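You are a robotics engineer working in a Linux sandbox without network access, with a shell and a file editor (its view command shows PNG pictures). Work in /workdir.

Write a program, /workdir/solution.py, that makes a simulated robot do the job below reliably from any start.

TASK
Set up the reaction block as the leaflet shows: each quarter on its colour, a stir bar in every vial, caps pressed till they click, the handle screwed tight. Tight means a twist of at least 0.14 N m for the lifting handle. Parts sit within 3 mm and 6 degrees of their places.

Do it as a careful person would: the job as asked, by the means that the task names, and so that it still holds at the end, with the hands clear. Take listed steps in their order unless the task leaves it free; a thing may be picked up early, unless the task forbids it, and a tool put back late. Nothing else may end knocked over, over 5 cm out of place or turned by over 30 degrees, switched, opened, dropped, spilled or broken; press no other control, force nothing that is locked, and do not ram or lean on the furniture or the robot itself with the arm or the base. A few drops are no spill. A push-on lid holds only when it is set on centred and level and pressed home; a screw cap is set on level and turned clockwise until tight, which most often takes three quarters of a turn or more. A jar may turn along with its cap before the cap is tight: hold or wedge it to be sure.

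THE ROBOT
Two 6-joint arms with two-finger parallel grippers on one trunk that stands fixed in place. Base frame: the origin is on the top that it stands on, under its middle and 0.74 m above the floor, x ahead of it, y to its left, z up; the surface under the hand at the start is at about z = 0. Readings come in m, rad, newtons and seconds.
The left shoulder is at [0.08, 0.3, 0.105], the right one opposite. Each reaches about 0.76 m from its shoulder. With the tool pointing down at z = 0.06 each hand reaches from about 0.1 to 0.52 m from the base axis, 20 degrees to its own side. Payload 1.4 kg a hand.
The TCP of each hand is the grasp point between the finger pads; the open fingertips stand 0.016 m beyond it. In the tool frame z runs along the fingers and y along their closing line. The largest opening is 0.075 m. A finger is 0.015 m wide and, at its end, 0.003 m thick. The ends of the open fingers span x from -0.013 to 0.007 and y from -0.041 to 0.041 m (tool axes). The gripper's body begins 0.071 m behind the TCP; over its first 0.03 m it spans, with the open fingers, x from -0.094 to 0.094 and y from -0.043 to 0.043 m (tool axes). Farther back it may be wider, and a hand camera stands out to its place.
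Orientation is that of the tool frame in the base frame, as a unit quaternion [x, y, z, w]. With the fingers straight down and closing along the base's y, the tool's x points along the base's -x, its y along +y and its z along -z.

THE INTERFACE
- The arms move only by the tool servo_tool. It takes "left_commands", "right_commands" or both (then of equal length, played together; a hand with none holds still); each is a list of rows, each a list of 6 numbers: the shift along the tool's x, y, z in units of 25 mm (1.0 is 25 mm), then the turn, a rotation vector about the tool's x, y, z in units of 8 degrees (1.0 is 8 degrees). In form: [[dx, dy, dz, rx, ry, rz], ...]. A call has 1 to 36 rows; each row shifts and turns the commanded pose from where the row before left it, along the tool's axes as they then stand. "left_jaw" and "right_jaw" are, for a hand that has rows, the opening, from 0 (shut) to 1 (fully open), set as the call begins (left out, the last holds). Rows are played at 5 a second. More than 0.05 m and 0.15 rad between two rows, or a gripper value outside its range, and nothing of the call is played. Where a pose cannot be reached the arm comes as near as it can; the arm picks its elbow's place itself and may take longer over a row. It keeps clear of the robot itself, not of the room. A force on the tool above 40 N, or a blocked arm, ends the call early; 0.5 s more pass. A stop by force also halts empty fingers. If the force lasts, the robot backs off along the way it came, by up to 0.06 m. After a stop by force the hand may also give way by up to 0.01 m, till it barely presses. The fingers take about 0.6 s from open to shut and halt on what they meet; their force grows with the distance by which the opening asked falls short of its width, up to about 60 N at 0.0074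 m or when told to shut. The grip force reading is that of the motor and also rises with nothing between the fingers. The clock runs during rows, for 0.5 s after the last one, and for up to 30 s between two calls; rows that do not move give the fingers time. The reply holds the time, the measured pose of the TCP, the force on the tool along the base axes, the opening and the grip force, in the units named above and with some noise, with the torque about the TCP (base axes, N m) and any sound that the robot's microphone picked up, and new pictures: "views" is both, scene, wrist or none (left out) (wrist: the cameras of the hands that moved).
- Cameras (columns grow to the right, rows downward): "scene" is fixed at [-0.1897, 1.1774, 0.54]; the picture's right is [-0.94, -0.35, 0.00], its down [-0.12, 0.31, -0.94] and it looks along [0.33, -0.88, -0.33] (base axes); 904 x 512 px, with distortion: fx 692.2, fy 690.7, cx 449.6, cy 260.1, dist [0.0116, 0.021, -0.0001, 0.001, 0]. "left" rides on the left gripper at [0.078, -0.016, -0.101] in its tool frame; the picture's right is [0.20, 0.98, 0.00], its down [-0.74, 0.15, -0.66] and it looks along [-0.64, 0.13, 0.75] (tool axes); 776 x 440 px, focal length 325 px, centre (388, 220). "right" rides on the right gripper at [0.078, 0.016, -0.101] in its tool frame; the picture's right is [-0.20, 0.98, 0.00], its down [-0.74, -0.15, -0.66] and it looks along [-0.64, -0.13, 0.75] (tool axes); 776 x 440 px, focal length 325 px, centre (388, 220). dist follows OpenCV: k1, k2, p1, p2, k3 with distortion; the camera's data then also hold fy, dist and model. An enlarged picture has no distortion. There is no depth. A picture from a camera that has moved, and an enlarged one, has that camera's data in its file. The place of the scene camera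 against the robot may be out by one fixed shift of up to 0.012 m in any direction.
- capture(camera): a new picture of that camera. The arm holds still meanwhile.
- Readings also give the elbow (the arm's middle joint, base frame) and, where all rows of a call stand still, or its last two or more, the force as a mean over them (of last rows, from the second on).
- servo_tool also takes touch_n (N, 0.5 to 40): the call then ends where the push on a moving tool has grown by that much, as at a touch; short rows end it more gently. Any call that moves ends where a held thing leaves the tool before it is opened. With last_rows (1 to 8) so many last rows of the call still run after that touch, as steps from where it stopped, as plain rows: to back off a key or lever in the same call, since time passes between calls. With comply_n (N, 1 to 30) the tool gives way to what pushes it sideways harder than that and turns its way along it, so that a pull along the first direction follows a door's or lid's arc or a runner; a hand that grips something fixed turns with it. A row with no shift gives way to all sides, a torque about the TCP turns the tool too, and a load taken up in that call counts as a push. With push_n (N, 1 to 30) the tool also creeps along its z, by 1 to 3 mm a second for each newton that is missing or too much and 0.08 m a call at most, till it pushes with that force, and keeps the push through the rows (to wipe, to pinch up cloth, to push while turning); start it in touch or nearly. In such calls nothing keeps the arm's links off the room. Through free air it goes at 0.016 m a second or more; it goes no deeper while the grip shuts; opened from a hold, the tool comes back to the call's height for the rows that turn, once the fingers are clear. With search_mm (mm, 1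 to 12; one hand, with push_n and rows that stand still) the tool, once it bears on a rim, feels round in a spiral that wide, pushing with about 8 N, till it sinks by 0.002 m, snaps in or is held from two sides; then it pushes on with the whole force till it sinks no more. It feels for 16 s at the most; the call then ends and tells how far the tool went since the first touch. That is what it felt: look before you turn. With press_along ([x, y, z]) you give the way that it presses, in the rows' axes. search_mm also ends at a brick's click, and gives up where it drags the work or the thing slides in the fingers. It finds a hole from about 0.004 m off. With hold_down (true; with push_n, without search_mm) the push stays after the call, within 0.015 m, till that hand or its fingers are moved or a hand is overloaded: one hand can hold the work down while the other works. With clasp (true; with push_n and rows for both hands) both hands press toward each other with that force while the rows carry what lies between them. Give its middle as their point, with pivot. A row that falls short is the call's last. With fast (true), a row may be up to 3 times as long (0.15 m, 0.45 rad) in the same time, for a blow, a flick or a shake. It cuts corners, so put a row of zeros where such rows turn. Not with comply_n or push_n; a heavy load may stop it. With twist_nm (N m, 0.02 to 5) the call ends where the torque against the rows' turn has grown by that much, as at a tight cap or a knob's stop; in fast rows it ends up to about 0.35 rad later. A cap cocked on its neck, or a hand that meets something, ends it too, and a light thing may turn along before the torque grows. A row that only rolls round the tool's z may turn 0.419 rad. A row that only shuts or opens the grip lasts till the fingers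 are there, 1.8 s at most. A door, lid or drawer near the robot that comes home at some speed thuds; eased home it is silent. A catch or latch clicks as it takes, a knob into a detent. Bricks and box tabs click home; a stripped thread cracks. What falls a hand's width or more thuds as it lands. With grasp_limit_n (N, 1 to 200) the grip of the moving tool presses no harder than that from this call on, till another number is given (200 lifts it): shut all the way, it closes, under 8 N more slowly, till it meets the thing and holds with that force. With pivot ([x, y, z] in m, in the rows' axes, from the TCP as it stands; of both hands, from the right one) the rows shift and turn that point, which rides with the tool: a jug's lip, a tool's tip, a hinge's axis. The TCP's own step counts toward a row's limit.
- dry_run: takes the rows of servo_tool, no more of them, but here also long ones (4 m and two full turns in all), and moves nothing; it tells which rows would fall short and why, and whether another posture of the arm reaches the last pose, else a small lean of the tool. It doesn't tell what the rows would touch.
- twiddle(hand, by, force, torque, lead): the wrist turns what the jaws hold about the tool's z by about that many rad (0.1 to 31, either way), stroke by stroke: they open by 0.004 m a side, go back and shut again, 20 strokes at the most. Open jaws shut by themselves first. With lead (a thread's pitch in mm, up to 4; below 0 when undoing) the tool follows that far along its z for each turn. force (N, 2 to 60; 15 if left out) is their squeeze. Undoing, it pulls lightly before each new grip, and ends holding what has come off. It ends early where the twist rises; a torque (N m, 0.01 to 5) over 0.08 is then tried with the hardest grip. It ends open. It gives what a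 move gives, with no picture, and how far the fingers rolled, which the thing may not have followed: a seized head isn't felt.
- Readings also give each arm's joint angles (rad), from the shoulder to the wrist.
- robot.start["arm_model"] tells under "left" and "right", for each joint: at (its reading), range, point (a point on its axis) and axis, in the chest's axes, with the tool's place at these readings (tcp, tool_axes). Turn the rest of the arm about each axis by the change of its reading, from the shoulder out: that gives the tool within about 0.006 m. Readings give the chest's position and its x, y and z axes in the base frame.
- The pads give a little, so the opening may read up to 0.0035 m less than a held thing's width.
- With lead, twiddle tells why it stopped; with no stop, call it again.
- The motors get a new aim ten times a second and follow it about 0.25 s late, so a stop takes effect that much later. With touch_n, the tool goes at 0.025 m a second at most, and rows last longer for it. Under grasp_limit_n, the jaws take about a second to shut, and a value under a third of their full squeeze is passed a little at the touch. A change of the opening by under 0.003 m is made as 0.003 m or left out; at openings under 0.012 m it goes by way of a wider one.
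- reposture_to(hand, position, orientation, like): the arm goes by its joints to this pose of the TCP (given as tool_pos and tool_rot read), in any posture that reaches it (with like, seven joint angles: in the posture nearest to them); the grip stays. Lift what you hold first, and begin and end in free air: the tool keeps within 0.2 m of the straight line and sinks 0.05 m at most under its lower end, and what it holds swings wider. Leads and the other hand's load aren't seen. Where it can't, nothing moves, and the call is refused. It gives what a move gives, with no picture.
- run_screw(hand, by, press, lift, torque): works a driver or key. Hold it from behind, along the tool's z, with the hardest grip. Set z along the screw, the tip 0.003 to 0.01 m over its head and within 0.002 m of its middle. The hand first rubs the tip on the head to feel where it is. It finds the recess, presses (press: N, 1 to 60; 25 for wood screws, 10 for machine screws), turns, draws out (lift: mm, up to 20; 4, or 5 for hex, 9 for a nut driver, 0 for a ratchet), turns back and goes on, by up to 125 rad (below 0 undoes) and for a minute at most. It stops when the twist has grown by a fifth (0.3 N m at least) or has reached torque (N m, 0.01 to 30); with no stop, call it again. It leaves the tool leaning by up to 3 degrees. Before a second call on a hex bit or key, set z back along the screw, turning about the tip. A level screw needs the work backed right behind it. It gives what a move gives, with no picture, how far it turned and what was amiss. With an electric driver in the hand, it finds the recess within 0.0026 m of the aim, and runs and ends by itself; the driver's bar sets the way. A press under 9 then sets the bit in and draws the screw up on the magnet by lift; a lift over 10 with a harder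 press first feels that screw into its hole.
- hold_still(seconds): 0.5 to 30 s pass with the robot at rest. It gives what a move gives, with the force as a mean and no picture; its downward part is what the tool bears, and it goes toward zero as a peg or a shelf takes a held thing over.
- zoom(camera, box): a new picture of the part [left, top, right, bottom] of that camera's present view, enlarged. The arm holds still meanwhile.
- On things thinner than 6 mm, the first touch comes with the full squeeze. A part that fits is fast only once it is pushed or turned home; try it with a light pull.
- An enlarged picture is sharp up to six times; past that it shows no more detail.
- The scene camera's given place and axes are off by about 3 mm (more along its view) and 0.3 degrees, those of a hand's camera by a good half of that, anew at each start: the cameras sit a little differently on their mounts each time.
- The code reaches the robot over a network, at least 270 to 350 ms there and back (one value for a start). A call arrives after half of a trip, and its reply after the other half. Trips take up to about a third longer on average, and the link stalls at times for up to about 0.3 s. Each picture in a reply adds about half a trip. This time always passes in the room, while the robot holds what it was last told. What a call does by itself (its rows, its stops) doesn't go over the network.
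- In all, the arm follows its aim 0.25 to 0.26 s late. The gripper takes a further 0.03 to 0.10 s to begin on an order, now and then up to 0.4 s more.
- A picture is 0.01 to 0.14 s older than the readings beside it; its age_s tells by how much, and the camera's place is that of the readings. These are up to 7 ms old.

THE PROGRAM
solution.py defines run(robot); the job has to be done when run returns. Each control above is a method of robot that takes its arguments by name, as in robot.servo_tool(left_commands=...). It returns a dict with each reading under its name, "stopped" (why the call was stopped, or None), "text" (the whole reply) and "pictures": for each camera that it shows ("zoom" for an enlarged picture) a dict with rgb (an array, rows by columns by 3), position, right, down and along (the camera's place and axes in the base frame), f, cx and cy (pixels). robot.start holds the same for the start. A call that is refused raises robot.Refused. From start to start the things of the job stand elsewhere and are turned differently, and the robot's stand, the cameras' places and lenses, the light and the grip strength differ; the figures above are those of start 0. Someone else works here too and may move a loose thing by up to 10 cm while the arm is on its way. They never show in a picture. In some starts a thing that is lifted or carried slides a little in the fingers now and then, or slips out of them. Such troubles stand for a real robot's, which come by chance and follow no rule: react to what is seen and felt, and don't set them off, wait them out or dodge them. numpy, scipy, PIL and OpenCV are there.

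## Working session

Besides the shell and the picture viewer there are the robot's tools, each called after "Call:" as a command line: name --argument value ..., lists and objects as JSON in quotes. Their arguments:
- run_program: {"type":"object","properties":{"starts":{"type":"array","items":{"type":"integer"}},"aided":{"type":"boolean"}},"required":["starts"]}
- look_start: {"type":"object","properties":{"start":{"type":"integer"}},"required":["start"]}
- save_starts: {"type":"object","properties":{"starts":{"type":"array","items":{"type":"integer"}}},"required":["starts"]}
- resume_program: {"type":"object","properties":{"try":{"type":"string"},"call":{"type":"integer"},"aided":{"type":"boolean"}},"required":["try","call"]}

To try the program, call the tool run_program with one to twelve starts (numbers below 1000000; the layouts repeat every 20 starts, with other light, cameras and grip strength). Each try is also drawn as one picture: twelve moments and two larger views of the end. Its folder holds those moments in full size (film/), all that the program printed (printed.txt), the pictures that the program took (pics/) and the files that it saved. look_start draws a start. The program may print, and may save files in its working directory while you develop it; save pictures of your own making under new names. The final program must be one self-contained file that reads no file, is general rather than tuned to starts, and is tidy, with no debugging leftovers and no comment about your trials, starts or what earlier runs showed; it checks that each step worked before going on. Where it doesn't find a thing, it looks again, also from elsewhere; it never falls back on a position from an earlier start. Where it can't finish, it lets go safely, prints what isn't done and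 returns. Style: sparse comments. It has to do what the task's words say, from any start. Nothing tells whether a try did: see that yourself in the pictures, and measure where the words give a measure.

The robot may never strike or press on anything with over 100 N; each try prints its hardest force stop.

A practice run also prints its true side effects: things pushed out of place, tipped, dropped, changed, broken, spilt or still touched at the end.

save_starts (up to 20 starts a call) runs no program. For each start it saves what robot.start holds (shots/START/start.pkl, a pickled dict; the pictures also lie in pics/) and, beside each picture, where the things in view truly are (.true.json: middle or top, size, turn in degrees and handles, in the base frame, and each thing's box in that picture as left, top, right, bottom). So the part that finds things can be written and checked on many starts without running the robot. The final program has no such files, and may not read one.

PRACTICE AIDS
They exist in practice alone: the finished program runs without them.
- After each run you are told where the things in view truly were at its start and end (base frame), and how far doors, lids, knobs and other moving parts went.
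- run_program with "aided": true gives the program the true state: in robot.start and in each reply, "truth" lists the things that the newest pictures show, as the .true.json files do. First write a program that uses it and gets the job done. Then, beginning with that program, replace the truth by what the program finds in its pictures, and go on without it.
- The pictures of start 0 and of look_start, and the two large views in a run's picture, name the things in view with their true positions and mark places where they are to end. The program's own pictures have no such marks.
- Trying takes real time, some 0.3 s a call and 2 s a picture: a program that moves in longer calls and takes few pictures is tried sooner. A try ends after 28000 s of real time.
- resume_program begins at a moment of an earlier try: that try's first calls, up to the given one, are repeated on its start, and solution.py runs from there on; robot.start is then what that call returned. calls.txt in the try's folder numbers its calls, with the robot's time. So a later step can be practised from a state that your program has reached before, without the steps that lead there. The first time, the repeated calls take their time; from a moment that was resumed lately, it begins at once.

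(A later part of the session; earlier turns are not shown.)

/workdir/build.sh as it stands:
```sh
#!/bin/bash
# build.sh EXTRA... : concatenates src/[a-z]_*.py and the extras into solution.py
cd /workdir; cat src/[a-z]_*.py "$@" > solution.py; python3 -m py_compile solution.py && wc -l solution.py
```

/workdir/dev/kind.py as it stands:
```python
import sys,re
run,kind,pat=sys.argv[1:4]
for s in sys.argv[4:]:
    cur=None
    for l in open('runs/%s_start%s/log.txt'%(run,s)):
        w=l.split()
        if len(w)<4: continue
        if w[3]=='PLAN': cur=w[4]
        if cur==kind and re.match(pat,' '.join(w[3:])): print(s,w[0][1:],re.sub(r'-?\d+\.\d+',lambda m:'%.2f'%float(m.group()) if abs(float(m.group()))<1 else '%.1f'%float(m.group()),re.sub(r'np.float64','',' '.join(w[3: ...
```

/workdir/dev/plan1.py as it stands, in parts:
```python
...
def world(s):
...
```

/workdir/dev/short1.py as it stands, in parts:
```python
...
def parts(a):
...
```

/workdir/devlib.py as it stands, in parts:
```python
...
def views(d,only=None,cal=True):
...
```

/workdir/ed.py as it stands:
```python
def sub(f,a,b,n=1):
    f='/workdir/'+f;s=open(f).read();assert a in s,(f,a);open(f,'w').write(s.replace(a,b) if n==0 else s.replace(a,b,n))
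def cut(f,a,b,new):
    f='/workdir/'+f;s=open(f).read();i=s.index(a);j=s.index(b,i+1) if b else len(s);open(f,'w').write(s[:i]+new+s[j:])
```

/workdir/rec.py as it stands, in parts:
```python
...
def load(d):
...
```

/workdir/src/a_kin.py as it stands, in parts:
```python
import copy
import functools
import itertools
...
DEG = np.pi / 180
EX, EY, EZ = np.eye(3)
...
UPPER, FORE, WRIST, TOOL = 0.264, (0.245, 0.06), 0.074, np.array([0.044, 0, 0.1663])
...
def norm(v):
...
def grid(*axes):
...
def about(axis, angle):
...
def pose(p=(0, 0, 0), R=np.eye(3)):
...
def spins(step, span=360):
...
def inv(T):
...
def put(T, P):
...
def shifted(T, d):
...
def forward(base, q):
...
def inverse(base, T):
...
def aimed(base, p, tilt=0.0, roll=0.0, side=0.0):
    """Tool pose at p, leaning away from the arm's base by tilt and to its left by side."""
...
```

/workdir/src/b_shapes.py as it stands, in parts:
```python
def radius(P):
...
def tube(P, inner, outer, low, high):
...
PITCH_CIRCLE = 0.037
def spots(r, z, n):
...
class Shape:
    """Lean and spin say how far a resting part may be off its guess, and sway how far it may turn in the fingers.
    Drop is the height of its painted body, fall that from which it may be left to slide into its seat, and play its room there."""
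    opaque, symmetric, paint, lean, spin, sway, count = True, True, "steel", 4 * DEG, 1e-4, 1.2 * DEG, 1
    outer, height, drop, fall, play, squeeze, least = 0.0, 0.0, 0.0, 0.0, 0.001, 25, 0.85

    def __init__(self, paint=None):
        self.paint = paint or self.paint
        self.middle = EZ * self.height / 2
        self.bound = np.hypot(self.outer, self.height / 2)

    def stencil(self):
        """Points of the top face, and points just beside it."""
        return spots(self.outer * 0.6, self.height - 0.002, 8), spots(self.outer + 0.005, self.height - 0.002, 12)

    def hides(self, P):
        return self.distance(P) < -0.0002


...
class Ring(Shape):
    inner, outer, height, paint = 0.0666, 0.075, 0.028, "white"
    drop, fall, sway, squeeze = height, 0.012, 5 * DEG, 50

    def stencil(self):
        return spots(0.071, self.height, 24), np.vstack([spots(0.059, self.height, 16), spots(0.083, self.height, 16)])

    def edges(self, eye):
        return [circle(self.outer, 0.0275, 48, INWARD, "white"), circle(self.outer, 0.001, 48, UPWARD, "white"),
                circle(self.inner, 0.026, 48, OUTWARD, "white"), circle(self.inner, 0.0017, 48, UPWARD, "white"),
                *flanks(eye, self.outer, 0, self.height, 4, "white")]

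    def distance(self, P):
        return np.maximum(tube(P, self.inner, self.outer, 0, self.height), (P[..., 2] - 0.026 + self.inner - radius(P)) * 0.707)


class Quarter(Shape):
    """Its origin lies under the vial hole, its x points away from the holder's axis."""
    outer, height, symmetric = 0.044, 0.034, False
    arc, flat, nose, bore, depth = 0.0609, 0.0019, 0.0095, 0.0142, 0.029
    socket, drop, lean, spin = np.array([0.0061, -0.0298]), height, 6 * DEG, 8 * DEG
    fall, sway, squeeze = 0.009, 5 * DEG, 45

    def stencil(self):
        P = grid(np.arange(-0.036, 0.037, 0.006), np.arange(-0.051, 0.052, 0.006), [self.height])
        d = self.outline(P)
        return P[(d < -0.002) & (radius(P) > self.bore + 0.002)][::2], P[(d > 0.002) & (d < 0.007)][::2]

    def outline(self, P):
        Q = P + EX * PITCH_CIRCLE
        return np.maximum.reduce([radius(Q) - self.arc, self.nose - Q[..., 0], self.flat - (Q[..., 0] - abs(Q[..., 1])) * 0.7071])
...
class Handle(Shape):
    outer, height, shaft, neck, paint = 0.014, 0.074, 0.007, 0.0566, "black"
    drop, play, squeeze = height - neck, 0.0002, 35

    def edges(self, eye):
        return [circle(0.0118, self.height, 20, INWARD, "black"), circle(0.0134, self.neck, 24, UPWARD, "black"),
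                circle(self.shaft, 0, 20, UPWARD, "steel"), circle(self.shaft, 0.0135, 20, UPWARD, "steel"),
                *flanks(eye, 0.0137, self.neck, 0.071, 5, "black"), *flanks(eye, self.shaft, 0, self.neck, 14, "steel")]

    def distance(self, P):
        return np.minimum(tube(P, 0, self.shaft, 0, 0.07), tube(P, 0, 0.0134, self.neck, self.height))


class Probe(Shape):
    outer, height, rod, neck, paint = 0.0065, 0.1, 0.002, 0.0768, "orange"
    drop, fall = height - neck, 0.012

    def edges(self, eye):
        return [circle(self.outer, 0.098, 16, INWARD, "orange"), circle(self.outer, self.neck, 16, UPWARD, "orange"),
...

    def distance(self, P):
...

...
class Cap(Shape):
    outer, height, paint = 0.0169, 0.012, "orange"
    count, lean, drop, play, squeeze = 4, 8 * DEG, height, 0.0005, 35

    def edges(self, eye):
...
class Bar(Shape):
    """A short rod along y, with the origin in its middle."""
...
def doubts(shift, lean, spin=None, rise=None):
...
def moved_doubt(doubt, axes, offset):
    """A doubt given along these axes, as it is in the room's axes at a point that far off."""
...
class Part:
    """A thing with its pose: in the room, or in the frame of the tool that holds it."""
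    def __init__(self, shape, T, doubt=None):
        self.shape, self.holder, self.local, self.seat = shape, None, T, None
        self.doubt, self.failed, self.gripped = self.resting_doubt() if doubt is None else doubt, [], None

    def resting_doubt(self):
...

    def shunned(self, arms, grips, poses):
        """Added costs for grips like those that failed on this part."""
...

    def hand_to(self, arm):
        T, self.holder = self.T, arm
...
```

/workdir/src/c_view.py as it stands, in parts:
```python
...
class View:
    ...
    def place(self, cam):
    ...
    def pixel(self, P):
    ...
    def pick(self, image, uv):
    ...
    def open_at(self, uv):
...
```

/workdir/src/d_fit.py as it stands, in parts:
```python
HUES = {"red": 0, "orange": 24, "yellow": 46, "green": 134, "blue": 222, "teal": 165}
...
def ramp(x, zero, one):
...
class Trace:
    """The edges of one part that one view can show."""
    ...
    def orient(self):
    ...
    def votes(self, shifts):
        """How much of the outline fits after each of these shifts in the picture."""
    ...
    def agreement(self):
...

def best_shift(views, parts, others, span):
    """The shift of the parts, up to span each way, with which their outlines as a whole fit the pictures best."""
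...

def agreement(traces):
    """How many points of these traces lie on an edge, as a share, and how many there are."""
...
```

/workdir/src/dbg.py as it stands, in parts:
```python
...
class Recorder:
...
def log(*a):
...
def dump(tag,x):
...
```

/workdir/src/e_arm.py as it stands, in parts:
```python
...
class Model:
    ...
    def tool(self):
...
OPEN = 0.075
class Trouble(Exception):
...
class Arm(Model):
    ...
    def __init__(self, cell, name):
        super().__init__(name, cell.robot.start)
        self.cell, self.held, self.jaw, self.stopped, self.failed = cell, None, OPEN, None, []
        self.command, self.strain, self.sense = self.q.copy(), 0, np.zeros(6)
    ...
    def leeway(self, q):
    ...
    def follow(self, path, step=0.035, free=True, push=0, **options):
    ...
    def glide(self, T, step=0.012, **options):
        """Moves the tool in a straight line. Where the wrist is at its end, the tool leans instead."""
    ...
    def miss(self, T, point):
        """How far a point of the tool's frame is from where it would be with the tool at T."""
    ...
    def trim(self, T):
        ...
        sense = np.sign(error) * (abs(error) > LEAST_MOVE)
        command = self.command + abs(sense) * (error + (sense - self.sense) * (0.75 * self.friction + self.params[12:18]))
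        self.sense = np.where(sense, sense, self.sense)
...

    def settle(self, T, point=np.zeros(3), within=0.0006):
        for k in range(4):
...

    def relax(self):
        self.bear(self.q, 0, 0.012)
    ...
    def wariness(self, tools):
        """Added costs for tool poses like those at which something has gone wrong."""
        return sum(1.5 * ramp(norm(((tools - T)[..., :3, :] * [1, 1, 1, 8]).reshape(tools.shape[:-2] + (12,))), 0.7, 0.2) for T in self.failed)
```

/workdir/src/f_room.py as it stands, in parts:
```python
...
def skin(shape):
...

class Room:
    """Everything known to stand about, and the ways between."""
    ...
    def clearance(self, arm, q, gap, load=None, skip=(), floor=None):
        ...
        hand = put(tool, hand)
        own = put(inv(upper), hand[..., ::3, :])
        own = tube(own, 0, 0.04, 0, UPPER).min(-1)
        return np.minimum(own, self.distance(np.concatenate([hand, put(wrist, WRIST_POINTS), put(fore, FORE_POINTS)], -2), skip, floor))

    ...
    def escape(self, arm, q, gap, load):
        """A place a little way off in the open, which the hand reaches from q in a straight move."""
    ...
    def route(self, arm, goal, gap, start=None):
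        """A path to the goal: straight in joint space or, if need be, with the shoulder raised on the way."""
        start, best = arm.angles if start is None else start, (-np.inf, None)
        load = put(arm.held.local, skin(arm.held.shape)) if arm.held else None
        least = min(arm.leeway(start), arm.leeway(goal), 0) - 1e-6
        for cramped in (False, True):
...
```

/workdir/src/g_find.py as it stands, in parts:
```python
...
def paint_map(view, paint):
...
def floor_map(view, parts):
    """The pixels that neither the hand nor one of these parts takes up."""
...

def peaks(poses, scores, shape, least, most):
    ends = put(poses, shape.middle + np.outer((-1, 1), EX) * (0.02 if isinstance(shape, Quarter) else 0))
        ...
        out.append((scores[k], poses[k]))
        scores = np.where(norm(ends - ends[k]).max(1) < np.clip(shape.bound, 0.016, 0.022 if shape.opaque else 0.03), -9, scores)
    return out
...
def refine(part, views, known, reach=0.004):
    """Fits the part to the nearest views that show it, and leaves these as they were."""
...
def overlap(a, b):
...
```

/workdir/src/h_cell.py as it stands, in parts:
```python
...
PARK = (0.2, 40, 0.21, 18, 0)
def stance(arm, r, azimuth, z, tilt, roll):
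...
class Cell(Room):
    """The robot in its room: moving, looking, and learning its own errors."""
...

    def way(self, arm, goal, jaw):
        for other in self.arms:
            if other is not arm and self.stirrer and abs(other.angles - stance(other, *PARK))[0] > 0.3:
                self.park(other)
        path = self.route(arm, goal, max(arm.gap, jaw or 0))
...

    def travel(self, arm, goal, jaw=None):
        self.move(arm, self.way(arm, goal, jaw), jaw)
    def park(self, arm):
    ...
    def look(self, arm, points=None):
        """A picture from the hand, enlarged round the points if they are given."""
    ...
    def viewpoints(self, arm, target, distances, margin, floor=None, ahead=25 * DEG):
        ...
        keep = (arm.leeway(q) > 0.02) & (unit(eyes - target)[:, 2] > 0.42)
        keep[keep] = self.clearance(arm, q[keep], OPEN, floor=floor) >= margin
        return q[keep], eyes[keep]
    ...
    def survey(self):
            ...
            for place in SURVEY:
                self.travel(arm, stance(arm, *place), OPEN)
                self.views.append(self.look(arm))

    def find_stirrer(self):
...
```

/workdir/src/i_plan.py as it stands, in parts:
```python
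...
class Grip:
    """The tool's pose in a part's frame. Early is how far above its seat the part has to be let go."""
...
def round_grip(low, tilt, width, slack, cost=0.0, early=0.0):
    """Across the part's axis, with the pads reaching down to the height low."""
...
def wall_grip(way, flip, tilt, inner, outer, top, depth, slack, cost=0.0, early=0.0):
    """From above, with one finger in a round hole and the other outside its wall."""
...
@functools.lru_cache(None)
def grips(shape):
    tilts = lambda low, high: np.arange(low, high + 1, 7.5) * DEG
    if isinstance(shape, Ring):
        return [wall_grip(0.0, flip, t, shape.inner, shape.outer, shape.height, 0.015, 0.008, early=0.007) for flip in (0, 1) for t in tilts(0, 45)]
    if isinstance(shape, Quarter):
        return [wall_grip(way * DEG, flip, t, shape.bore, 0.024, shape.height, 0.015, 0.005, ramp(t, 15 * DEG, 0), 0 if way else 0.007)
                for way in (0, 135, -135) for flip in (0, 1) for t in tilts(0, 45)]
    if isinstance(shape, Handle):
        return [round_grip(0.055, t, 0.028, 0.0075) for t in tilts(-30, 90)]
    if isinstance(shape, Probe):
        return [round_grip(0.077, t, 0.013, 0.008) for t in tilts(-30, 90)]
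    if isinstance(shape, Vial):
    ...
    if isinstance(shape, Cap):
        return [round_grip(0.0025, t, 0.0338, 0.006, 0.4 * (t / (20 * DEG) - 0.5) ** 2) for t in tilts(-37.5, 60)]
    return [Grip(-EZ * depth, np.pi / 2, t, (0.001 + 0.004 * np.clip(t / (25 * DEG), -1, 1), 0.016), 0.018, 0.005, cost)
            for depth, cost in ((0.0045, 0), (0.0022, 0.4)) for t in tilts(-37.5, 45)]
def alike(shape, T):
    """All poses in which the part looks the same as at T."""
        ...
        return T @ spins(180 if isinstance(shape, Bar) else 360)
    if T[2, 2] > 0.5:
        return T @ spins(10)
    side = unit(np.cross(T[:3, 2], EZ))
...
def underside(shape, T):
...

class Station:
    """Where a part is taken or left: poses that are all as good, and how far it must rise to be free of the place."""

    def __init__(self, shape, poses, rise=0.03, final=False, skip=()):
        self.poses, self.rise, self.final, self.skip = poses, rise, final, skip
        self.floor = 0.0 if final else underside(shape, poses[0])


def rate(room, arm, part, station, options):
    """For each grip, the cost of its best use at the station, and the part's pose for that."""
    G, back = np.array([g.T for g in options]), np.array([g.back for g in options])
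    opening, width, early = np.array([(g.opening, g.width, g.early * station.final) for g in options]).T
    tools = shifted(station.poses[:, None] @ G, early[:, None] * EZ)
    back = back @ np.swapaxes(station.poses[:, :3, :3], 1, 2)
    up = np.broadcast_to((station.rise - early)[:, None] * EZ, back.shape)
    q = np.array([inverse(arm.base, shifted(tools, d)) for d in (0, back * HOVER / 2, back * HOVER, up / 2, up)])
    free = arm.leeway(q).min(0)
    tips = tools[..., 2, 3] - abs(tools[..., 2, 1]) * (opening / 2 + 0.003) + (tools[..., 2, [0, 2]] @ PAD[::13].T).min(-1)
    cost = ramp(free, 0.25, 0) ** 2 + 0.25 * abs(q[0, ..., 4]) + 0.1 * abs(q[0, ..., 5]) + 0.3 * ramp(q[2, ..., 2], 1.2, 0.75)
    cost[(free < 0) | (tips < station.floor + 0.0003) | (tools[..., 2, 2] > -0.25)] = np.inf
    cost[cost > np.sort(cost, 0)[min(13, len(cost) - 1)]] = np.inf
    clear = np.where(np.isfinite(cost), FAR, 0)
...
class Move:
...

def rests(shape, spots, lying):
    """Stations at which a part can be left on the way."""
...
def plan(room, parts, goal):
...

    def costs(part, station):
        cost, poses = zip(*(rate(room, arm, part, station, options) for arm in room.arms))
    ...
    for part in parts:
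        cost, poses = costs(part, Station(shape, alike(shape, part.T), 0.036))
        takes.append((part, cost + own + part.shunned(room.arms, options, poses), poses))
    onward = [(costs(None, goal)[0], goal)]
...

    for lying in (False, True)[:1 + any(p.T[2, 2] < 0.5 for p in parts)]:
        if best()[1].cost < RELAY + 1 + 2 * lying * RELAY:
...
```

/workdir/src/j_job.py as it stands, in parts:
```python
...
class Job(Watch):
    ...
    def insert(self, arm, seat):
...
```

```bash
cd /workdir; cat > dev/x_trim.py <<'EOF'
def run(robot):
    robot=Recorder(robot);c=Cell(robot);LOG=[];rng=np.random.default_rng(0)
    def pol(a,r,az,z): return a.base+[r*np.cos(az),r*np.sin(az),z]
    try:
      for a,sg in zip(c.arms,(1,-1)):
        a.follow(inverse(a.base,aimed(a.base,pol(a,.3,0,.2),15*DEG)))
        for r,t,roll in ((.22,15,0),(.33,25,50),(.47,45,-20)):
            T0=aimed(a.base,pol(a,r,sg*.4,.19),t*DEG,roll*DEG);a.follow(inverse(a.base,T0))
            for i in range(6):
                T=shifted(T0,rng.normal(size=3)*.002-EZ*.022*(i%2==0))
                a.glide(T);row=[]
                for k in range(4):
                    row.append((a.miss(T,np.zeros(3)),inverse(a.base,T)-a.angles,a.sense.copy(),a.command-a.q,a.friction.copy()))
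                    if k<3: (a.trim if i<4 else a.glide)(T)
                LOG.append((i,row));pickle.dump(LOG,open('log.pkl','wb'))
    except Exception: log(traceback.format_exc());print('FAILED')
EOF
./build.sh src/dbg.py dev/x_trim.py
```

```text
2207 solution.py
```

Call:
run_program --starts '[0,1,2]' --aided true

```text
start 0: the program ran to its end; ended at 218 s after 152 calls; force stops 0; side effects: none; picture: runs/014_start0/film.png
truly, at the start (base frame, m): round stirrer middle [0.219, 0.023, 0.059], turned -89.0 degrees; insulating ring middle [0.378, 0.38, 0.019], turned 174.0 degrees; red quarter block middle [0.366, 0.207, 0.023], turned -11.0 degrees; glass vial middle [0.391, -0.124, 0.037], turned -117.0 degrees; yellow quarter block middle [0.186, 0.416, 0.023], turned -96.0 degrees; glass vial middle [0.199, -0.431, 0.031], turned -9.0 degrees; green quarter block middle [0.19, 0.19, 0.023], turned -90.0 degrees; glass vial middle [0.291, -0.43, 0.031], turned 143.0 degrees; blue quarter block middle [0.243, 0.304, 0.023], turned -95.0 degrees; glass vial middle [0.232, -0.351, 0.037], turned -89.0 degrees; temperature probe middle [0.264, 0.159, 0.056], turned -90.0 degrees; vial cap middle [0.224, -0.166, 0.012], turned 123.0 degrees; vial cap middle [0.135, -0.245, 0.011], turned -152.0 degrees; lifting handle middle [0.265, 0.23, 0.043], turned -90.0 degrees; block board middle [0.27, 0.28, 0.018], turned -90.0 degrees; vial board middle [0.27, -0.24, 0.007], turned -90.0 degrees
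truly, at the end (base frame, m): round stirrer middle [0.219, 0.023, 0.059], turned -89.0 degrees; insulating ring middle [0.378, 0.38, 0.019], turned 174.0 degrees; red quarter block middle [0.366, 0.207, 0.023], turned -11.0 degrees; glass vial middle [0.391, -0.124, 0.037], turned -117.0 degrees; yellow quarter block middle [0.186, 0.416, 0.023], turned -96.0 degrees; glass vial middle [0.199, -0.431, 0.031], turned -9.0 degrees; green quarter block middle [0.19, 0.19, 0.023], turned -90.0 degrees; glass vial middle [0.291, -0.43, 0.031], turned 143.0 degrees; blue quarter block middle [0.243, 0.304, 0.023], turned -95.0 degrees; glass vial middle [0.232, -0.351, 0.037], turned -89.0 degrees; temperature probe middle [0.264, 0.159, 0.056], turned -90.0 degrees; vial cap middle [0.135, -0.245, 0.011], turned -152.0 degrees; lifting handle middle [0.265, 0.23, 0.043], turned -90.0 degrees; red coupling middle [0.51, -0.488, 0.014], turned -129.0 degrees; blue coupling middle [0.51, -0.535, 0.014], turned -129.0 degrees; blue coupling middle [0.51, 0.528, 0.014], turned 54.0 degrees

start 1: the program ran to its end; ended at 213 s after 152 calls; force stops 0; side effects: none; picture: runs/014_start1/film.png
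truly, at the start (base frame, m): round stirrer middle [0.326, 0.12, 0.059], turned -90.0 degrees; insulating ring middle [0.418, 0.448, 0.02], turned -90.0 degrees; red quarter block middle [0.46, 0.307, 0.023], turned 116.0 degrees; short stir bar middle [0.285, -0.035, 0.018], turned -90.0 degrees; yellow quarter block middle [0.252, 0.521, 0.023], turned 159.0 degrees; glass vial middle [0.245, -0.225, 0.037], turned 119.0 degrees; short stir bar middle [0.285, -0.105, 0.018], turned -90.0 degrees; green quarter block middle [0.225, 0.25, 0.021], turned -170.0 degrees; glass vial middle [0.199, -0.128, 0.013], turned -86.0 degrees; blue quarter block middle [0.251, 0.374, 0.023], turned 15.0 degrees; glass vial middle [0.489, -0.195, 0.037], turned 44.0 degrees; temperature probe middle [0.364, 0.26, 0.056], turned -90.0 degrees; vial cap middle [0.354, -0.303, 0.009], turned -133.0 degrees; vial cap middle [0.29, -0.293, 0.011], turned -73.0 degrees; vial cap middle [0.421, -0.245, 0.012], turned 130.0 degrees; lifting handle middle [0.383, 0.304, 0.043], turned 45.0 degrees
truly, at the end (base frame, m): round stirrer middle [0.326, 0.12, 0.059], turned -90.0 degrees; insulating ring middle [0.418, 0.448, 0.02], turned -90.0 degrees; red quarter block middle [0.46, 0.307, 0.023], turned 116.0 degrees; glass vial middle [0.419, -0.029, 0.037], turned -57.0 degrees; yellow quarter block middle [0.252, 0.521, 0.023], turned 159.0 degrees; glass vial middle [0.245, -0.225, 0.037], turned 119.0 degrees; short stir bar middle [0.285, -0.105, 0.018], turned -90.0 degrees; green quarter block middle [0.225, 0.25, 0.021], turned -170.0 degrees; glass vial middle [0.199, -0.128, 0.013], turned -86.0 degrees; blue quarter block middle [0.251, 0.374, 0.023], turned 15.0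 degrees; temperature probe middle [0.364, 0.26, 0.056], turned -90.0 degrees; vial cap middle [0.354, -0.303, 0.009], turned -133.0 degrees; vial cap middle [0.29, -0.293, 0.011], turned -73.0 degrees; vial cap middle [0.421, -0.245, 0.012], turned 130.0 degrees; lifting handle middle [0.383, 0.304, 0.043], turned 45.0 degrees; yellow hose middle [0.43, -0.482, 0.01]

start 2: the program ran to its end; ended at 213 s after 152 calls; force stops 0; side effects: none; picture: runs/014_start2/film.png
truly, at the start (base frame, m): round stirrer middle [0.316, 0.126, 0.059], turned -95.0 degrees; insulating ring middle [0.472, 0.501, 0.019], turned 93.0 degrees; red quarter block middle [0.44, 0.31, 0.023], turned -59.0 degrees; glass vial middle [0.496, -0.034, 0.037], turned 28.0 degrees; short stir bar middle [0.285, -0.035, 0.018], turned -90.0 degrees; yellow quarter block middle [0.247, 0.504, 0.023], turned 71.0 degrees; glass vial middle [0.397, -0.249, 0.037], turned 140.0 degrees; short stir bar middle [0.285, -0.105, 0.018], turned -90.0 degrees; green quarter block middle [0.29, 0.29, 0.023], turned -90.0 degrees; glass vial middle [0.365, -0.329, 0.031], turned 0.0 degrees; short stir bar middle [0.285, -0.175, 0.018], turned -90.0 degrees; blue quarter block middle [0.285, 0.385, 0.023], turned -90.0 degrees; glass vial middle [0.479, -0.324, 0.031], turned 72.0 degrees; short stir bar middle [0.285, -0.245, 0.018], turned -90.0 degrees; temperature probe middle [0.364, 0.259, 0.056], turned -90.0 degrees; vial cap middle [0.357, -0.002, 0.012], turned -107.0 degrees
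truly, at the end (base frame, m): round stirrer middle [0.316, 0.126, 0.059], turned -95.0 degrees; insulating ring middle [0.472, 0.501, 0.019], turned 93.0 degrees; red quarter block middle [0.44, 0.31, 0.023], turned -59.0 degrees; glass vial middle [0.496, -0.034, 0.037], turned 28.0 degrees; short stir bar middle [0.285, -0.035, 0.018], turned -90.0 degrees; yellow quarter block middle [0.247, 0.504, 0.023], turned 71.0 degrees; glass vial middle [0.397, -0.249, 0.037], turned 140.0 degrees; short stir bar middle [0.285, -0.105, 0.018], turned -90.0 degrees; green quarter block middle [0.29, 0.29, 0.023], turned -90.0 degrees; glass vial middle [0.365, -0.329, 0.031], turned 0.0 degrees; short stir bar middle [0.285, -0.175, 0.018], turned -90.0 degrees; blue quarter block middle [0.285, 0.385, 0.023], turned -90.0 degrees; glass vial middle [0.479, -0.324, 0.031], turned 72.0 degrees; short stir bar middle [0.285, -0.245, 0.018], turned -90.0 degrees; temperature probe middle [0.364, 0.259, 0.056], turned -90.0 degrees; vial cap middle [0.357, -0.002, 0.012], turned -107.0 degrees
```

```bash
cd /workdir; cat > dev/trim1.py <<'EOF'
import pickle,numpy as np,glob
np.set_printoptions(precision=1,suppress=True,linewidth=200)
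L=[x for f in sorted(glob.glob('runs/014_start*/log.pkl')) for x in pickle.load(open(f,'rb'))]
for name,sel in (('trim',lambda i:i<4),('glide',lambda i:i>=4)):
    E=np.array([[np.linalg.norm(r[0]*[1,1,.6]) for r in row] for i,row in L if sel(i)])*1e3
    print(name,len(E));print(np.percentile(E,[25,50,75,90,100],0).round(2).tolist())
# per joint response
for j in range(6):
    same=[];rev=[]
    for i,row in L:
        if i>=4: continue
        for a,b in zip(row,row[1:]):
            e=a[1][j]
            if abs(e)>[.8,.8,.9,1.3,1.8,4][j]*1e-3:
                (same if np.sign(e)==a[2][j] else rev).append((abs(e),b[1][j]*np.sign(e)))
    for n,X in (('same',same),('rev',rev)):
        X=np.array(X)*1e3
        if len(X): print(j,n,len(X),'err',np.percentile(X[:,0],[50,90]),'left',np.percentile(X[:,1],[5,25,50,75,95]),'unmoved',(abs(X[:,0]-X[:,1])<.3).mean().round(2))
EOF
python3 dev/trim1.py
```

```text
trim 72
[[0.71, 0.66, 0.58, 0.62], [1.16, 1.0, 0.83, 0.88], [1.47, 1.25, 1.15, 1.18], [1.93, 1.61, 1.36, 1.4], [2.97, 3.16, 2.13, 2.57]]
glide 36
[[0.9, 0.78, 0.59, 0.67], [1.14, 1.14, 0.98, 0.96], [1.52, 1.65, 1.34, 1.18], [2.22, 2.0, 1.61, 1.48], [3.21, 2.97, 2.55, 2.23]]
0 same 48 err [1.8 4.2] left [-5.4 -3.1 -1.5 -0.   1.7] unmoved 0.12
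0 rev 79 err [2.6 4.8] left [-4.3 -1.2  0.1  1.5  3. ] unmoved 0.11
1 same 74 err [2.5 5.4] left [-5.7 -2.9 -0.5  1.2  2.8] unmoved 0.19
1 rev 69 err [2.5 6.5] left [-2.1  0.2  1.5  2.6  5.1] unmoved 0.26
2 same 95 err [3.2 7.6] left [-8.5 -3.5 -0.6  1.1  3.4] unmoved 0.13
2 rev 84 err [3.5 8.9] left [-6.1 -0.   1.5  3.1  6.1] unmoved 0.29
3 same 82 err [3.2 7.6] left [-8.5 -3.4 -0.7  1.4  2.8] unmoved 0.15
3 rev 80 err [3.5 8.1] left [-4.6 -1.   0.9  2.2  3.7] unmoved 0.14
4 same 48 err [3.  5.3] left [-6.7 -2.9 -1.   1.9  3.6] unmoved 0.21
4 rev 50 err [3.3 5.8] left [-4.5 -2.5 -0.4  1.3  3.7] unmoved 0.02
5 same 16 err [4.9 6.6] left [-4.6 -3.9  0.2  2.   4.1] unmoved 0.12
5 rev 17 err [4.7 6.1] left [-3.1 -1.4 -1.2  0.1  2. ] unmoved 0.0
```

```bash
cd /workdir; cat > /tmp/e2.py <<'EOF'
import sys; sys.path.insert(0,'/workdir')
from ed import *
sub('src/e_arm.py',"abs(sense) * (error + (sense","abs(sense) * (0.7 * error + (sense")
cut('src/e_arm.py','    def settle(self','    def relax(self','''    def settle(self, T, point=np.zeros(3), within=0.001, tries=3):
        for k in range(tries):
            miss = self.miss(T, point)
            if norm(miss * [1, 1, 0.5]) > within:
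                (self.glide if norm(miss) > 0.003 and k < 2 else self.trim)(T)

''')
sub('src/f_room.py','''        own = put(inv(upper), hand[..., ::3, :])
        own = tube(own, 0, 0.04, 0, UPPER).min(-1)
        return np.minimum(own, self''','''        some = hand[..., ::3, :]
        own = [tube(put(inv(upper), some), 0, 0.055, 0, UPPER), tube(some - arm.base, 0, 0.065, 0, 0.165), tube(some, 0, 0.065, 0, 0.6)]
        return np.minimum(3 * np.min(own, (0, -1)), self''')
cut('src/b_shapes.py','    def shunned(self','    def hand_to','')
sub('src/b_shapes.py','''        self.shape, self.holder, self.local, self.seat = shape, None, T, None
        self.doubt, self.failed, self.gripped = self.resting_doubt() if doubt is None else doubt, [], None''','''        self.shape, self.holder, self.local, self.seat, self.tried = shape, None, T, None, None
        self.doubt, self.gripped = self.resting_doubt() if doubt is None else doubt, None''')
sub('src/h_cell.py','''    def way(self, arm, goal, jaw):
''','''    def way(self, arm, goal, jaw):
        if arm.leeway(goal) < -0.05:
            raise Trouble("a place is out of reach")
''')
EOF
python3 /tmp/e2.py; cat dev/plan1.py; python3 - <<'EOF'
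import re,glob,numpy as np
A=[]
for f in glob.glob('/workdir/runs/013_start[013678]/log.txt'):
    for l in open(f):
        w=l.split()
        if len(w)>4 and w[3]=='align': A.append(float(w[4]))
print(len(A),np.percentile(A,[0,1,5,25,50]))
EOF
```

```text
from data import *
import time
def world(s):
    c,truth,G=data(s);lf,keep=pickle.load(open(rundir(s)+'/found.pkl','rb'));c.parts.append(Part(Leaflet(),lf));c.ground=.012;c.steps=S=leaflet_steps(c.stirrer);L=list(S.values())
    KINDS=dict([('ring',L[0][0].shape),*[(x.shape.paint+' q',x.shape) for x in L[1]],('handle',L[2][0].shape),('cap',L[5][0].shape),('probe',L[6][0].shape),('glass',L[3][0].shape),('bar',L[4][0].shape)])
    P=[Part(KINDS[n],T) for n,T in keep];c.parts+=P;c.level=level_map(c.views,[c.stirrer]+[p for p in P if p.shape.paint!="label"]);return c,P
if __name__=='__main__':
  for s in map(int,sys.argv[1:]):
    c,P=world(s);out='%2d'%s;t0=time.time()
    for nm,seats in list(c.steps.items())[:int(os.environ.get("N",9))]:
        seats=list(seats);out+=' |'+nm.split()[-1][:2]
        while seats:
            seat=hardest(c,seats);seats.remove(seat);goal=seat.station();cand=[p for p in P if p.shape is seat.shape and not p.seat];out+=' '
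            for k in range(4):
                p,m=plan(c,cand,goal);cand=[p]
                if not np.isfinite(m.cost): out+='INF';break
                arm=m.arm;out+=arm.name[0]+('%.1f'%m.cost if k==0 else '')
                park=stance(arm,*PARK);g=m.grip;T=m.source@g.T
                if c.route(arm,inverse(arm.base,shifted(T,m.source[:3,:3]@g.back*HOVER)),g.opening,park) is None: out+='!a'
                D=rate(c,arm,p,m.station,[g])[1][0];c.parts.remove(p);arm.held=p;p.local=inv(g.T)
                if c.route(arm,inverse(arm.base,shifted(D@g.T,m.station.rise*EZ)),g.width,inverse(arm.base,shifted(T,.036*EZ))) is None: out+='!b'
                arm.held=None;c.parts.append(p);p.T=D
                if m.station is goal: break
            p.T=goal.poses[0] if nm!='stir bars' else shifted(goal.poses[0],-.063*EZ);p.seat=seat;seat.part=p
    print(out,'t%.0f'%(time.time()-t0),flush=True)
477 [0.3589   0.566916 0.61448  0.7202   0.7703  ]
```

```bash
cd /workdir; python3 dev/kind.py 013 Quarter 'verify' 0 1 2 3 4 5 6 7 8 9 | cut -c1-100 | awk '{print}' | head -50; python3 dev/kind.py 013 Quarter 'sink|PLAN' 9 | cut -c1-110
```

```text
0 108 verify [-0.77 -0.20 -0.25] [ 0.30 -0.11] 0.93 82 ([0.27, -0.01, 0.09], 0)
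0 138 verify [ 0.13 0.69 -0.38] [ 0.45 -0.10] 0.70 72 ([0.21, 0.05, 0.09], 0)
0 168 verify [-0.16 -0.26 -0.07] [0.14 0.04] 0.87 70 ([0.21, -0.01, 0.09], 0)
0 205 verify [-0.63 0.10 -0.14] [0.68 0.12] 0.91 68 ([0.27, 0.06, 0.09], 0)
1 123 verify [ 0.54 0.69 -0.47] [0.09 0.28] 0.89 84 ([0.38, 0.09, 0.09], 0)
1 146 verify [ 0.25 -0.10 -0.10] [ 0.36 -0.38 ] 0.76 68 ([0.32, 0.15, 0.09], 0)
1 168 verify [-0.15 -0.35 -0.08] [ 0.54 -0.20] 0.94 68 ([0.38, 0.15, 0.09], 0)
1 208 verify [-0.96 0.45 4.5] [5.4 0.39] 0.78 74 ([0.32, 0.09, 0.09], 7)
1 210 verify [-1.3 1.4 3.9] [6.4 0.51] 0.95 63 ([0.32, 0.09, 0.09], 7)
2 135 verify [-0.78 -0.06 0.00] [ 0.18 -0.21] 0.95 79 ([0.37, 0.09, 0.09], 0)
2 163 verify [ 0.22 -0.40 0.04] [0.57 0.06] 0.80 66 ([0.31, 0.16, 0.09], 0)
2 189 verify [0.42 0.07 0.05] [ 0.53 -0.15] 0.91 66 ([0.37, 0.15, 0.09], 0)
2 217 verify [-0.23 0.01 0.12] [0.17 0.17] 0.90 72 ([0.30, 0.10, 0.09], 0)
3 112 verify [-0.21 0.18 -0.17] [ 0.16 -0.23] 0.95 81 ([0.32, 0.04, 0.09], 0)
3 139 verify [ 0.26 -0.17 -0.41] [0.29 0.27] 0.81 66 ([0.26, 0.10, 0.09], 0)
3 171 verify [-1.5 -2.5 4.2] [6.9 0.55] 0.83 76 ([0.26, 0.04, 0.09], 7)
3 173 verify [-1.8 -2.2 4.2 ] [7.1 0.79] 0.95 64 ([0.26, 0.04, 0.09], 7)
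3 211 verify [-0.90 -0.11 -0.10] [0.48 0.16] 0.92 68 ([0.32, 0.10, 0.09], 0)
4 127 verify [-0.55 -0.25 -0.29] [0.28 0.14] 0.91 82 ([0.38, -0.01, 0.09], 0)
4 212 verify [0.33 0.06 0.30] [0.46 0.42 ] 0.92 61 ([0.38, 0.05, 0.09], 0)
4 243 verify [ 0.23 0.12 -0.29] [ 0.42 -0.26] 0.89 71 ([0.32, -0.01, 0.09], 0)
5 115 verify [-0.56 0.05 -0.12] [ 0.14 -0.41] 0.96 80 ([0.38, -0.01, 0.09], 0)
5 145 verify [ 0.28 0.30 -0.36] [ 0.29 -0.03] 0.85 66 ([0.32, 0.05, 0.09], 0)
5 188 verify [ 0.15 -0.08 0.13] [ 0.57 -0.67] 0.93 67 ([0.38, 0.05, 0.09], 0)
5 231 verify [ 0.18 -0.45 0.08] [0.10 0.59] 0.89 71 ([0.32, -0.01, 0.09], 0)
6 108 verify [ 0.09 0.82 -0.33] [0.04 0.10] 0.95 80 ([0.37, 0.05, 0.09], 0)
6 139 verify [ 0.02 0.33 -1.1] [ 0.70 -0.91] 0.76 68 ([0.30, 0.11, 0.09], 0)
6 187 verify [-0.49 -0.03 0.07] [ 0.47 -0.12] 0.89 69 ([0.36, 0.11, 0.09], 0)
6 256 verify [ 0.01 -0.39 0.15] [0.20 0.62] 0.95 70 ([0.30, 0.05, 0.09], 0)
7 114 verify [ 0.10 -0.43 -0.17] [0.35 0.93] 0.91 85 ([0.36, 0.08, 0.09], 0)
7 140 verify [ 0.88 0.69 -0.04 ] [0.38 0.37] 0.82 65 ([0.30, 0.15, 0.09], 0)
7 163 verify [-0.07 -0.11 0.04] [ 0.68 -0.04] 0.93 68 ([0.37, 0.14, 0.09], 0)
7 187 verify [ 0.34 -1.2 0.29] [ 0.18 -0.00] 0.92 69 ([0.30, 0.09, 0.09], 0)
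8 113 verify [ 0.25 0.55 -0.36] [ 0.20 -0.02] 0.88 87 ([0.38, 0.09, 0.09], 0)
8 138 verify [ 0.87 0.04 -0.39] [ 0.31 -0.33] 0.74 66 ([0.31, 0.15, 0.09], 0)
8 167 verify [-0.99 -0.21 0.16] [ 0.73 -0.39] 0.89 67 ([0.37, 0.15, 0.09], 0)
8 192 verify [-0.09 -0.52 0.09] [0.37 0.61] 0.87 70 ([0.31, 0.08, 0.09], 0)
9 112 verify [-0.74 0.08 -0.02] [ 0.18 -0.11] 0.96 79 ([0.38, 0.09, 0.09], 0)
9 154 verify [-0.28 0.35 -0.31] [0.45 0.45] 0.80 68 ([0.32, 0.15, 0.09], 0)
9 181 verify [-0.67 -0.53 -0.15] [0.79 0.19] 0.92 69 ([0.38, 0.15, 0.09], 0)
9 231 verify [-0.08 1.3 0.73] [ 1.3 -2.7] 0.66 80 ([0.32, 0.09, 0.09], 7)
9 81 PLAN Quarter red 0.95 left [462.6 294.5 18.5] tilt 15.0 [380.9 86.2 68.8]
9 107 sink 0.00 [-0.10 0.59 5.0] [ 5. -3.8 0.40 0.07 0.09 0.04]
9 108 sink 0 [-0.26 0.89 0.01] [ 3.6 -0.70 -0.20 0.02 0.14 0.03]
9 112 PLAN Quarter green 1.3 left [247.6 252.3 20.4] tilt 15.0 [329.8 139.7 69.2]
9 121 PLAN Quarter green 1.7 left [250.0 251.1 21.5] tilt 15.0 [329.8 139.7 69.2]
9 149 sink 0.00 [-0.23 -0.84 4.0] [ 0.10 0.90 0. 0.04 0. -0.04]
9 150 sink 0 [-0.03 -0.27 1.0] [ 0.30 -0.70 -0.50 0.07 -0.02 0.02]
9 154 PLAN Quarter yellow 1.6 left [273.6 506.5 21.7] tilt 15.0 [382.1 138.5 68.7]
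9 177 sink 0.00 [-0.02 0.10 5.1] [ 3.3 -0.90 -0.50 0.04 -0.02 0.01]
9 181 PLAN Quarter blue 3.7 left [266.7 400.9 21.1 ] tilt 15.0 relay [136. -20. 0.]
9 196 PLAN Quarter blue 3.5 left [304.1 332.6 20.8] tilt 7.5 [328.6 87.4 69.3]
9 227 sink 0.00 [ 1.1 -0.24 5.3] [ 5. -4.8 1.8 0.08 0.01 -0.05]
```

```bash
cd /workdir; cat > /tmp/e3.py <<'EOF'
import sys; sys.path.insert(0,'/workdir')
from ed import *
# shapes
sub('src/b_shapes.py','''    Drop is the height of its painted body, fall that from which it may be left to slide into its seat, and play its room there."""''',
'''    Drop is the height of its painted body, fall that from which it may be left to slide into its seat, and play its room there.
    Lead is how far it goes into the seat at first, and lies are the tilts and spins at which it can lie once it has fallen."""''')
sub('src/b_shapes.py','''0.001, 25, 0.85
''','''0.001, 25, 0.85
    lead, bias, lies = 0.008, 0.0, [(90, 0)]
''')
sub('src/b_shapes.py','''    drop, fall, sway, squeeze = height, 0.012, 5 * DEG, 50
''','''    drop, fall, sway, squeeze, lies = height, 0.012, 5 * DEG, 50, [(12, 0), (24, 0)]
''')
sub('src/b_shapes.py','''    fall, sway, squeeze = 0.009, 5 * DEG, 45
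''','''    fall, sway, squeeze, lead, bias, lies = 0.005, 5 * DEG, 45, 0.011, 0.001, [(90, 135), (90, -135), (180, 0), (90, 0)]
''')
sub('src/b_shapes.py','''    drop, play, squeeze = height - neck, 0.0002, 35
''','''    drop, play, squeeze, lies = height - neck, 0.0002, 35, [(83.5, 0), (180, 0)]
''')
sub('src/b_shapes.py','''    drop, fall = height - neck, 0.012
''','''    drop, fall, lies = height - neck, 0.012, [(87, 0)]
''')
sub('src/b_shapes.py','''    count, lean, drop, play, squeeze = 4, 8 * DEG, height, 0.0005, 35
''','''    count, lean, drop, play, squeeze, lies = 4, 8 * DEG, height, 0.0005, 35, [(90, 0), (180, 0)]
''')
# fit
cut('src/d_fit.py','def best_shift(','def agreement(traces','''def best_shift(views, parts, others, span, axes=np.eye(3), steps=21):
    """The shift of the parts, up to span each way, with which their outlines as a whole fit the pictures best, and its score."""
    shifts, score = grid(*[np.linspace(-span, span, steps)] * len(axes)) @ axes, 0
    for view in views:
        traces = [t for t in (Trace(view, part, [*parts, *others]) for part in parts) if len(t.P)]
        for t in traces:
            t.orient()
            middle, step = t.world.mean(0), span / (0.6 * steps) * t.scale.mean()
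            moves = np.round((view.pixel(middle + shifts) - view.pixel(middle)) / step) @ [1, 1j]
            cells, index = np.unique(moves, return_inverse=True)
            score = score + t.votes(np.c_[cells.real, cells.imag] * step)[index] / (sum(len(t.P) for t in traces) + 5)
    score = score - 0.06 * (norm(shifts) / span) ** 2
    return shifts[score.argmax()], score.max()


''')
# room
sub('src/f_room.py','''class Room:''','''def load_of(arm):
    return put(arm.held.local, skin(arm.held.shape)) if arm.held else None


class Room:''')
sub('src/f_room.py','''        load = put(arm.held.local, skin(arm.held.shape)) if arm.held else None
        least''','''        load = load_of(arm)
        least''')
# find
open('/workdir/src/g_find.py','a').write('''def patches(shape, views, known, centre):
    """Points near the centre, at any height, round which all views show the part's paint."""
    span, size = np.arange(-0.16, 0.161, 0.005), 0.006 if isinstance(shape, Ring) else 0.4 * shape.outer
    P = centre * [1, 1, 0] + grid(span, span, np.arange(0.005, 0.14, 0.007))
    sums = np.zeros((2, len(P)))
    for view in views:
        like = paint_map(view, shape.paint) * floor_map(view, [p for p in known if p.shape.paint == shape.paint or shape.paint not in HUES])
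        like = cv2.GaussianBlur(np.float32(like), (0, 0), size * view.f / 0.27)
        for offset in spots(0.071, 0, 12) if isinstance(shape, Ring) else [0]:
            uv = view.pixel(P + offset)
            sums += view.open_at(uv) * [np.sqrt(view.pick(like, uv)), np.ones(len(P))]
    return [T[:3, 3] for _, T in peaks(pose(P), sums[0] / (sums[1] + 0.3 * sums[1].max()), shape, 0.2, 3, 0.025)]


def fallen(shape, views, known, centre):
    """The part that the views show best near the centre, however it lies and whatever it lies on."""
    turns = [S @ pose(R=about(1, tilt * DEG) @ about(2, spin * DEG)) for tilt, spin in [(0, 0), *shape.lies]
             for S in spins(360 if shape.symmetric and tilt % 180 == 0 else 30 if isinstance(shape, Ring) else 12)]
    tries, best = [], (0, None)
    for point, T in itertools.product(patches(shape, views, known, centre), turns):
        T = pose(point) @ T @ pose((shape.drop / 2 - shape.height) * EZ)
        shift, score = best_shift(views, [Part(shape, T)], (), 0.012, steps=9)
        tries.append((score, shifted(T, shift)))
    upright = [t for t in tries if t[1][2, 2] > 0.99]
    for _, T in [t for some, n in ((tries, 8), (upright, 2)) for t in sorted(some, key=lambda t: -t[0])[:n]]:
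        part = Part(shape, T)
        for reach in (0.006, 0.003):
            part.doubt = moved_doubt(doubts(0.006, 12 * DEG), np.eye(3), part.T[:3, 3] - part.middle)
            refine(part, views, known, reach)
        if part.match > 0.5 and not any(overlap(other, part) for other in known):
            best = max(best, ((part.match - 0.4) * part.points, part), key=lambda b: b[0])
    return best[1]


''')
sub('src/g_find.py','def peaks(poses, scores, shape, least, most):','def peaks(poses, scores, shape, least, most, apart=0):')
sub('src/g_find.py','''np.clip(shape.bound, 0.016, 0.022 if shape.opaque else 0.03), -9''','''(apart or np.clip(shape.bound, 0.016, 0.022 if shape.opaque else 0.03)), -9''')
# cell
cut('src/h_cell.py','    def way(self','    def travel(self','''    def way(self, arm, goal, jaw):
        gap = max(arm.gap, jaw or 0)
        if arm.leeway(goal) < -0.05 or self.clearance(arm, goal, gap, load_of(arm)) < -0.004:
            raise Trouble("a place is out of reach")
        for other in self.arms:
            if other is not arm and self.stirrer and abs(other.angles - stance(other, *PARK))[0] > 0.3:
                self.park(other)
        path = self.route(arm, goal, gap)
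        if path is None:
            raise Trouble("no clear way")
        return path

    def move(self, arm, path, jaw=None):
        arm.follow(path, jaw=jaw)
        if norm(arm.tool[:3, 3] - forward(arm.base, path[-1])[:3, 3]) > 0.02:
            raise Trouble("the arm fell short")

    def withdraw(self, arm):
        """Takes the hand a little way into the open."""
        arm.follow(self.escape(arm, arm.angles, arm.gap, load_of(arm)), 0.015, free=False)

''')
sub('src/h_cell.py','''self.clearance(arm, q[keep], OPEN, floor=floor)''','''self.clearance(arm, q[keep], OPEN, load_of(arm), floor=floor)''')
sub('src/h_cell.py','''                self.travel(arm, stance(arm, *place), OPEN)
                self.views.append(self.look(arm))
''','''                with contextlib.suppress(Trouble):
                    self.travel(arm, stance(arm, *place), OPEN)
                    self.views.append(self.look(arm))
''')
sub('src/a_kin.py','import copy\n','import contextlib\nimport copy\n')
sub('src/e_arm.py','return sum(1.5 * ramp','return sum(0.9 * ramp')
sub('src/e_arm.py','self.stopped, self.failed = cell, None, OPEN, None, []','self.stopped, self.aim, self.failed = cell, None, OPEN, None, None, []')
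# plan
sub('src/i_plan.py','def grips(shape):','def grips(shape, tumbled=False):')
cut('src/i_plan.py','''    if isinstance(shape, Quarter):
        return [wall''','''    if isinstance(shape, Handle):''','''    if isinstance(shape, Quarter):
        walls = [wall_grip(way * DEG, flip, t, shape.bore, 0.024, shape.height, depth, 0.005, ramp(t, 15 * DEG, 0), early)
                 for way, depth, early in ((0, 0.0115, 0.002), (135, 0.015, 0), (-135, 0.015, 0)) for flip in (0, 1) for t in tilts(0, 45)]
        return walls + [Grip(about(2, side * np.pi / 4) @ [0.0305, -side * 0.022, 0.017] - PITCH_CIRCLE * EX, side * np.pi / 4 + flip * np.pi,
                             t, (0.001, 0.007), 0.057, 0.008, 0.5) for side in (-1, 1) for flip in (0, 1) for t in tilts(-180, 170)[::2] if tumbled]
''')
sub('src/i_plan.py','''        return [round_grip(0.055, t, 0.028, 0.0075) for t in tilts(-30, 90)]''','''        return [round_grip(0.055, t, 0.028, 0.0075) for t in tilts(-30, 90)] + across(0.065, 0.028)''')
sub('src/i_plan.py','''        return [round_grip(0.077, t, 0.013, 0.008) for t in tilts(-30, 90)]''','''        return [round_grip(0.077, t, 0.013, 0.008) for t in tilts(-30, 90)] + across(0.087, 0.013, 0.012)''')
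sub('src/i_plan.py','''for t in tilts(-37.5, 60)]
''','''for t in tilts(-37.5, 60)] + across(0.006, 0.0338, 0.012)
''')
sub('src/i_plan.py','''    if isinstance(shape, Ring):
        return [wall''','''    across = lambda z, width, reach=0.008: [Grip(z * EZ, np.pi / 2, t, (0.001, reach), width, 0.007, 0.5) for t in tilts(-180, 170)[::2] if tumbled]
    if isinstance(shape, Ring):
        return [wall''')
sub('src/i_plan.py','''    if T[2, 2] > 0.5:
        return T @ spins(10)''','''    if abs(T[2, 2]) > 0.5:
        return T @ spins(10)''')
cut('src/i_plan.py','class Station:','def rate(','''class Station:
    """Where a part is taken or left: poses that are all as good, and how far it must rise to be free of the place."""

    def __init__(self, shape, poses, rise=0.03, final=False, skip=()):
        self.poses, self.rise, self.final, self.skip = poses, rise, final, skip
        self.floor = 0.0 if final or underside(shape, poses[0]) > 0.03 else underside(shape, poses[0])


def source(part):
    if part.astray():
        station = part.tried.station()
        return Station(part.shape, alike(part.shape, part.T), station.rise - (part.T - part.tried.T)[2, 3].clip(0, 0.008), False, station.skip)
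    return Station(part.shape, alike(part.shape, part.T), 0.036)


''')
sub('src/i_plan.py','''0.3 * ramp(q[2, ..., 2], 1.2, 0.75)
''','''0.3 * ramp(q[2, ..., 2], 1.2, 0.75)
    cost += arm.wariness(tools)
''')
cut('src/i_plan.py','def rests(','    def costs(part','''def laid(shape, tilt, spin):
    """The part lying on the ground with its middle over the origin."""
    R = about(1, tilt * DEG) @ about(2, spin * DEG)
    return pose(-(R @ shape.middle) * [1, 1, 0] - (skin(shape) @ R[2]).min() * EZ, R)


def rests(shape, spots, lying):
    """Stations at which a part can be left on the way."""
    if lying:
        poses = [pose(p) @ S @ laid(shape, *lie) for p in spots[:2] for S in spins(45) for lie in shape.lies[:3] if lie[0] > 45]
    elif shape.symmetric:
        poses = [] if isinstance(shape, Probe) else pose(spots)
    else:
        turns = spins(30, 180) @ pose(EZ * Bar.thick) if isinstance(shape, Bar) else spins(20)
        poses = [pose(p) @ S for p in spots[:3] for S in turns]
    return [Station(shape, alike(shape, T)) for T in poses]


def plan(room, parts, goal):
    """The first move of the cheapest way to bring one of the parts to the goal, if need be by putting it down between."""
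    shape, tumbled = parts[0].shape, any(p.T[2, 2] < 0.5 for p in parts)
    options = grips(shape, tumbled)
    own = np.tile([g.cost for g in options], 2)

''')
sub('src/i_plan.py','''costs(part, Station(shape, alike(shape, part.T), 0.036))
        takes.append((part, cost + own + part.shunned(room.arms, options, poses), poses))''','''costs(part, source(part))
        takes.append((part, cost + own, poses))''')
sub('src/i_plan.py','[:1 + any(p.T[2, 2] < 0.5 for p in parts)]','[:1 + tumbled]')
sub('src/b_shapes.py','''    def hand_to(self''','''    def astray(self):
        """Whether it was let go over a seat and is still there, though not seated."""
        return bool(self.tried) and radius((self.T - self.tried.T)[:3, 3]) < 0.02 and self.T[2, 3] > self.tried.T[2, 3] - 0.01

    def hand_to(self''')
EOF
python3 /tmp/e3.py; grep -n "astray\|def source" src/*.py
```

```text
src/b_shapes.py:267:    def astray(self):
src/i_plan.py:88:def source(part):
src/i_plan.py:89:    if part.astray():
```

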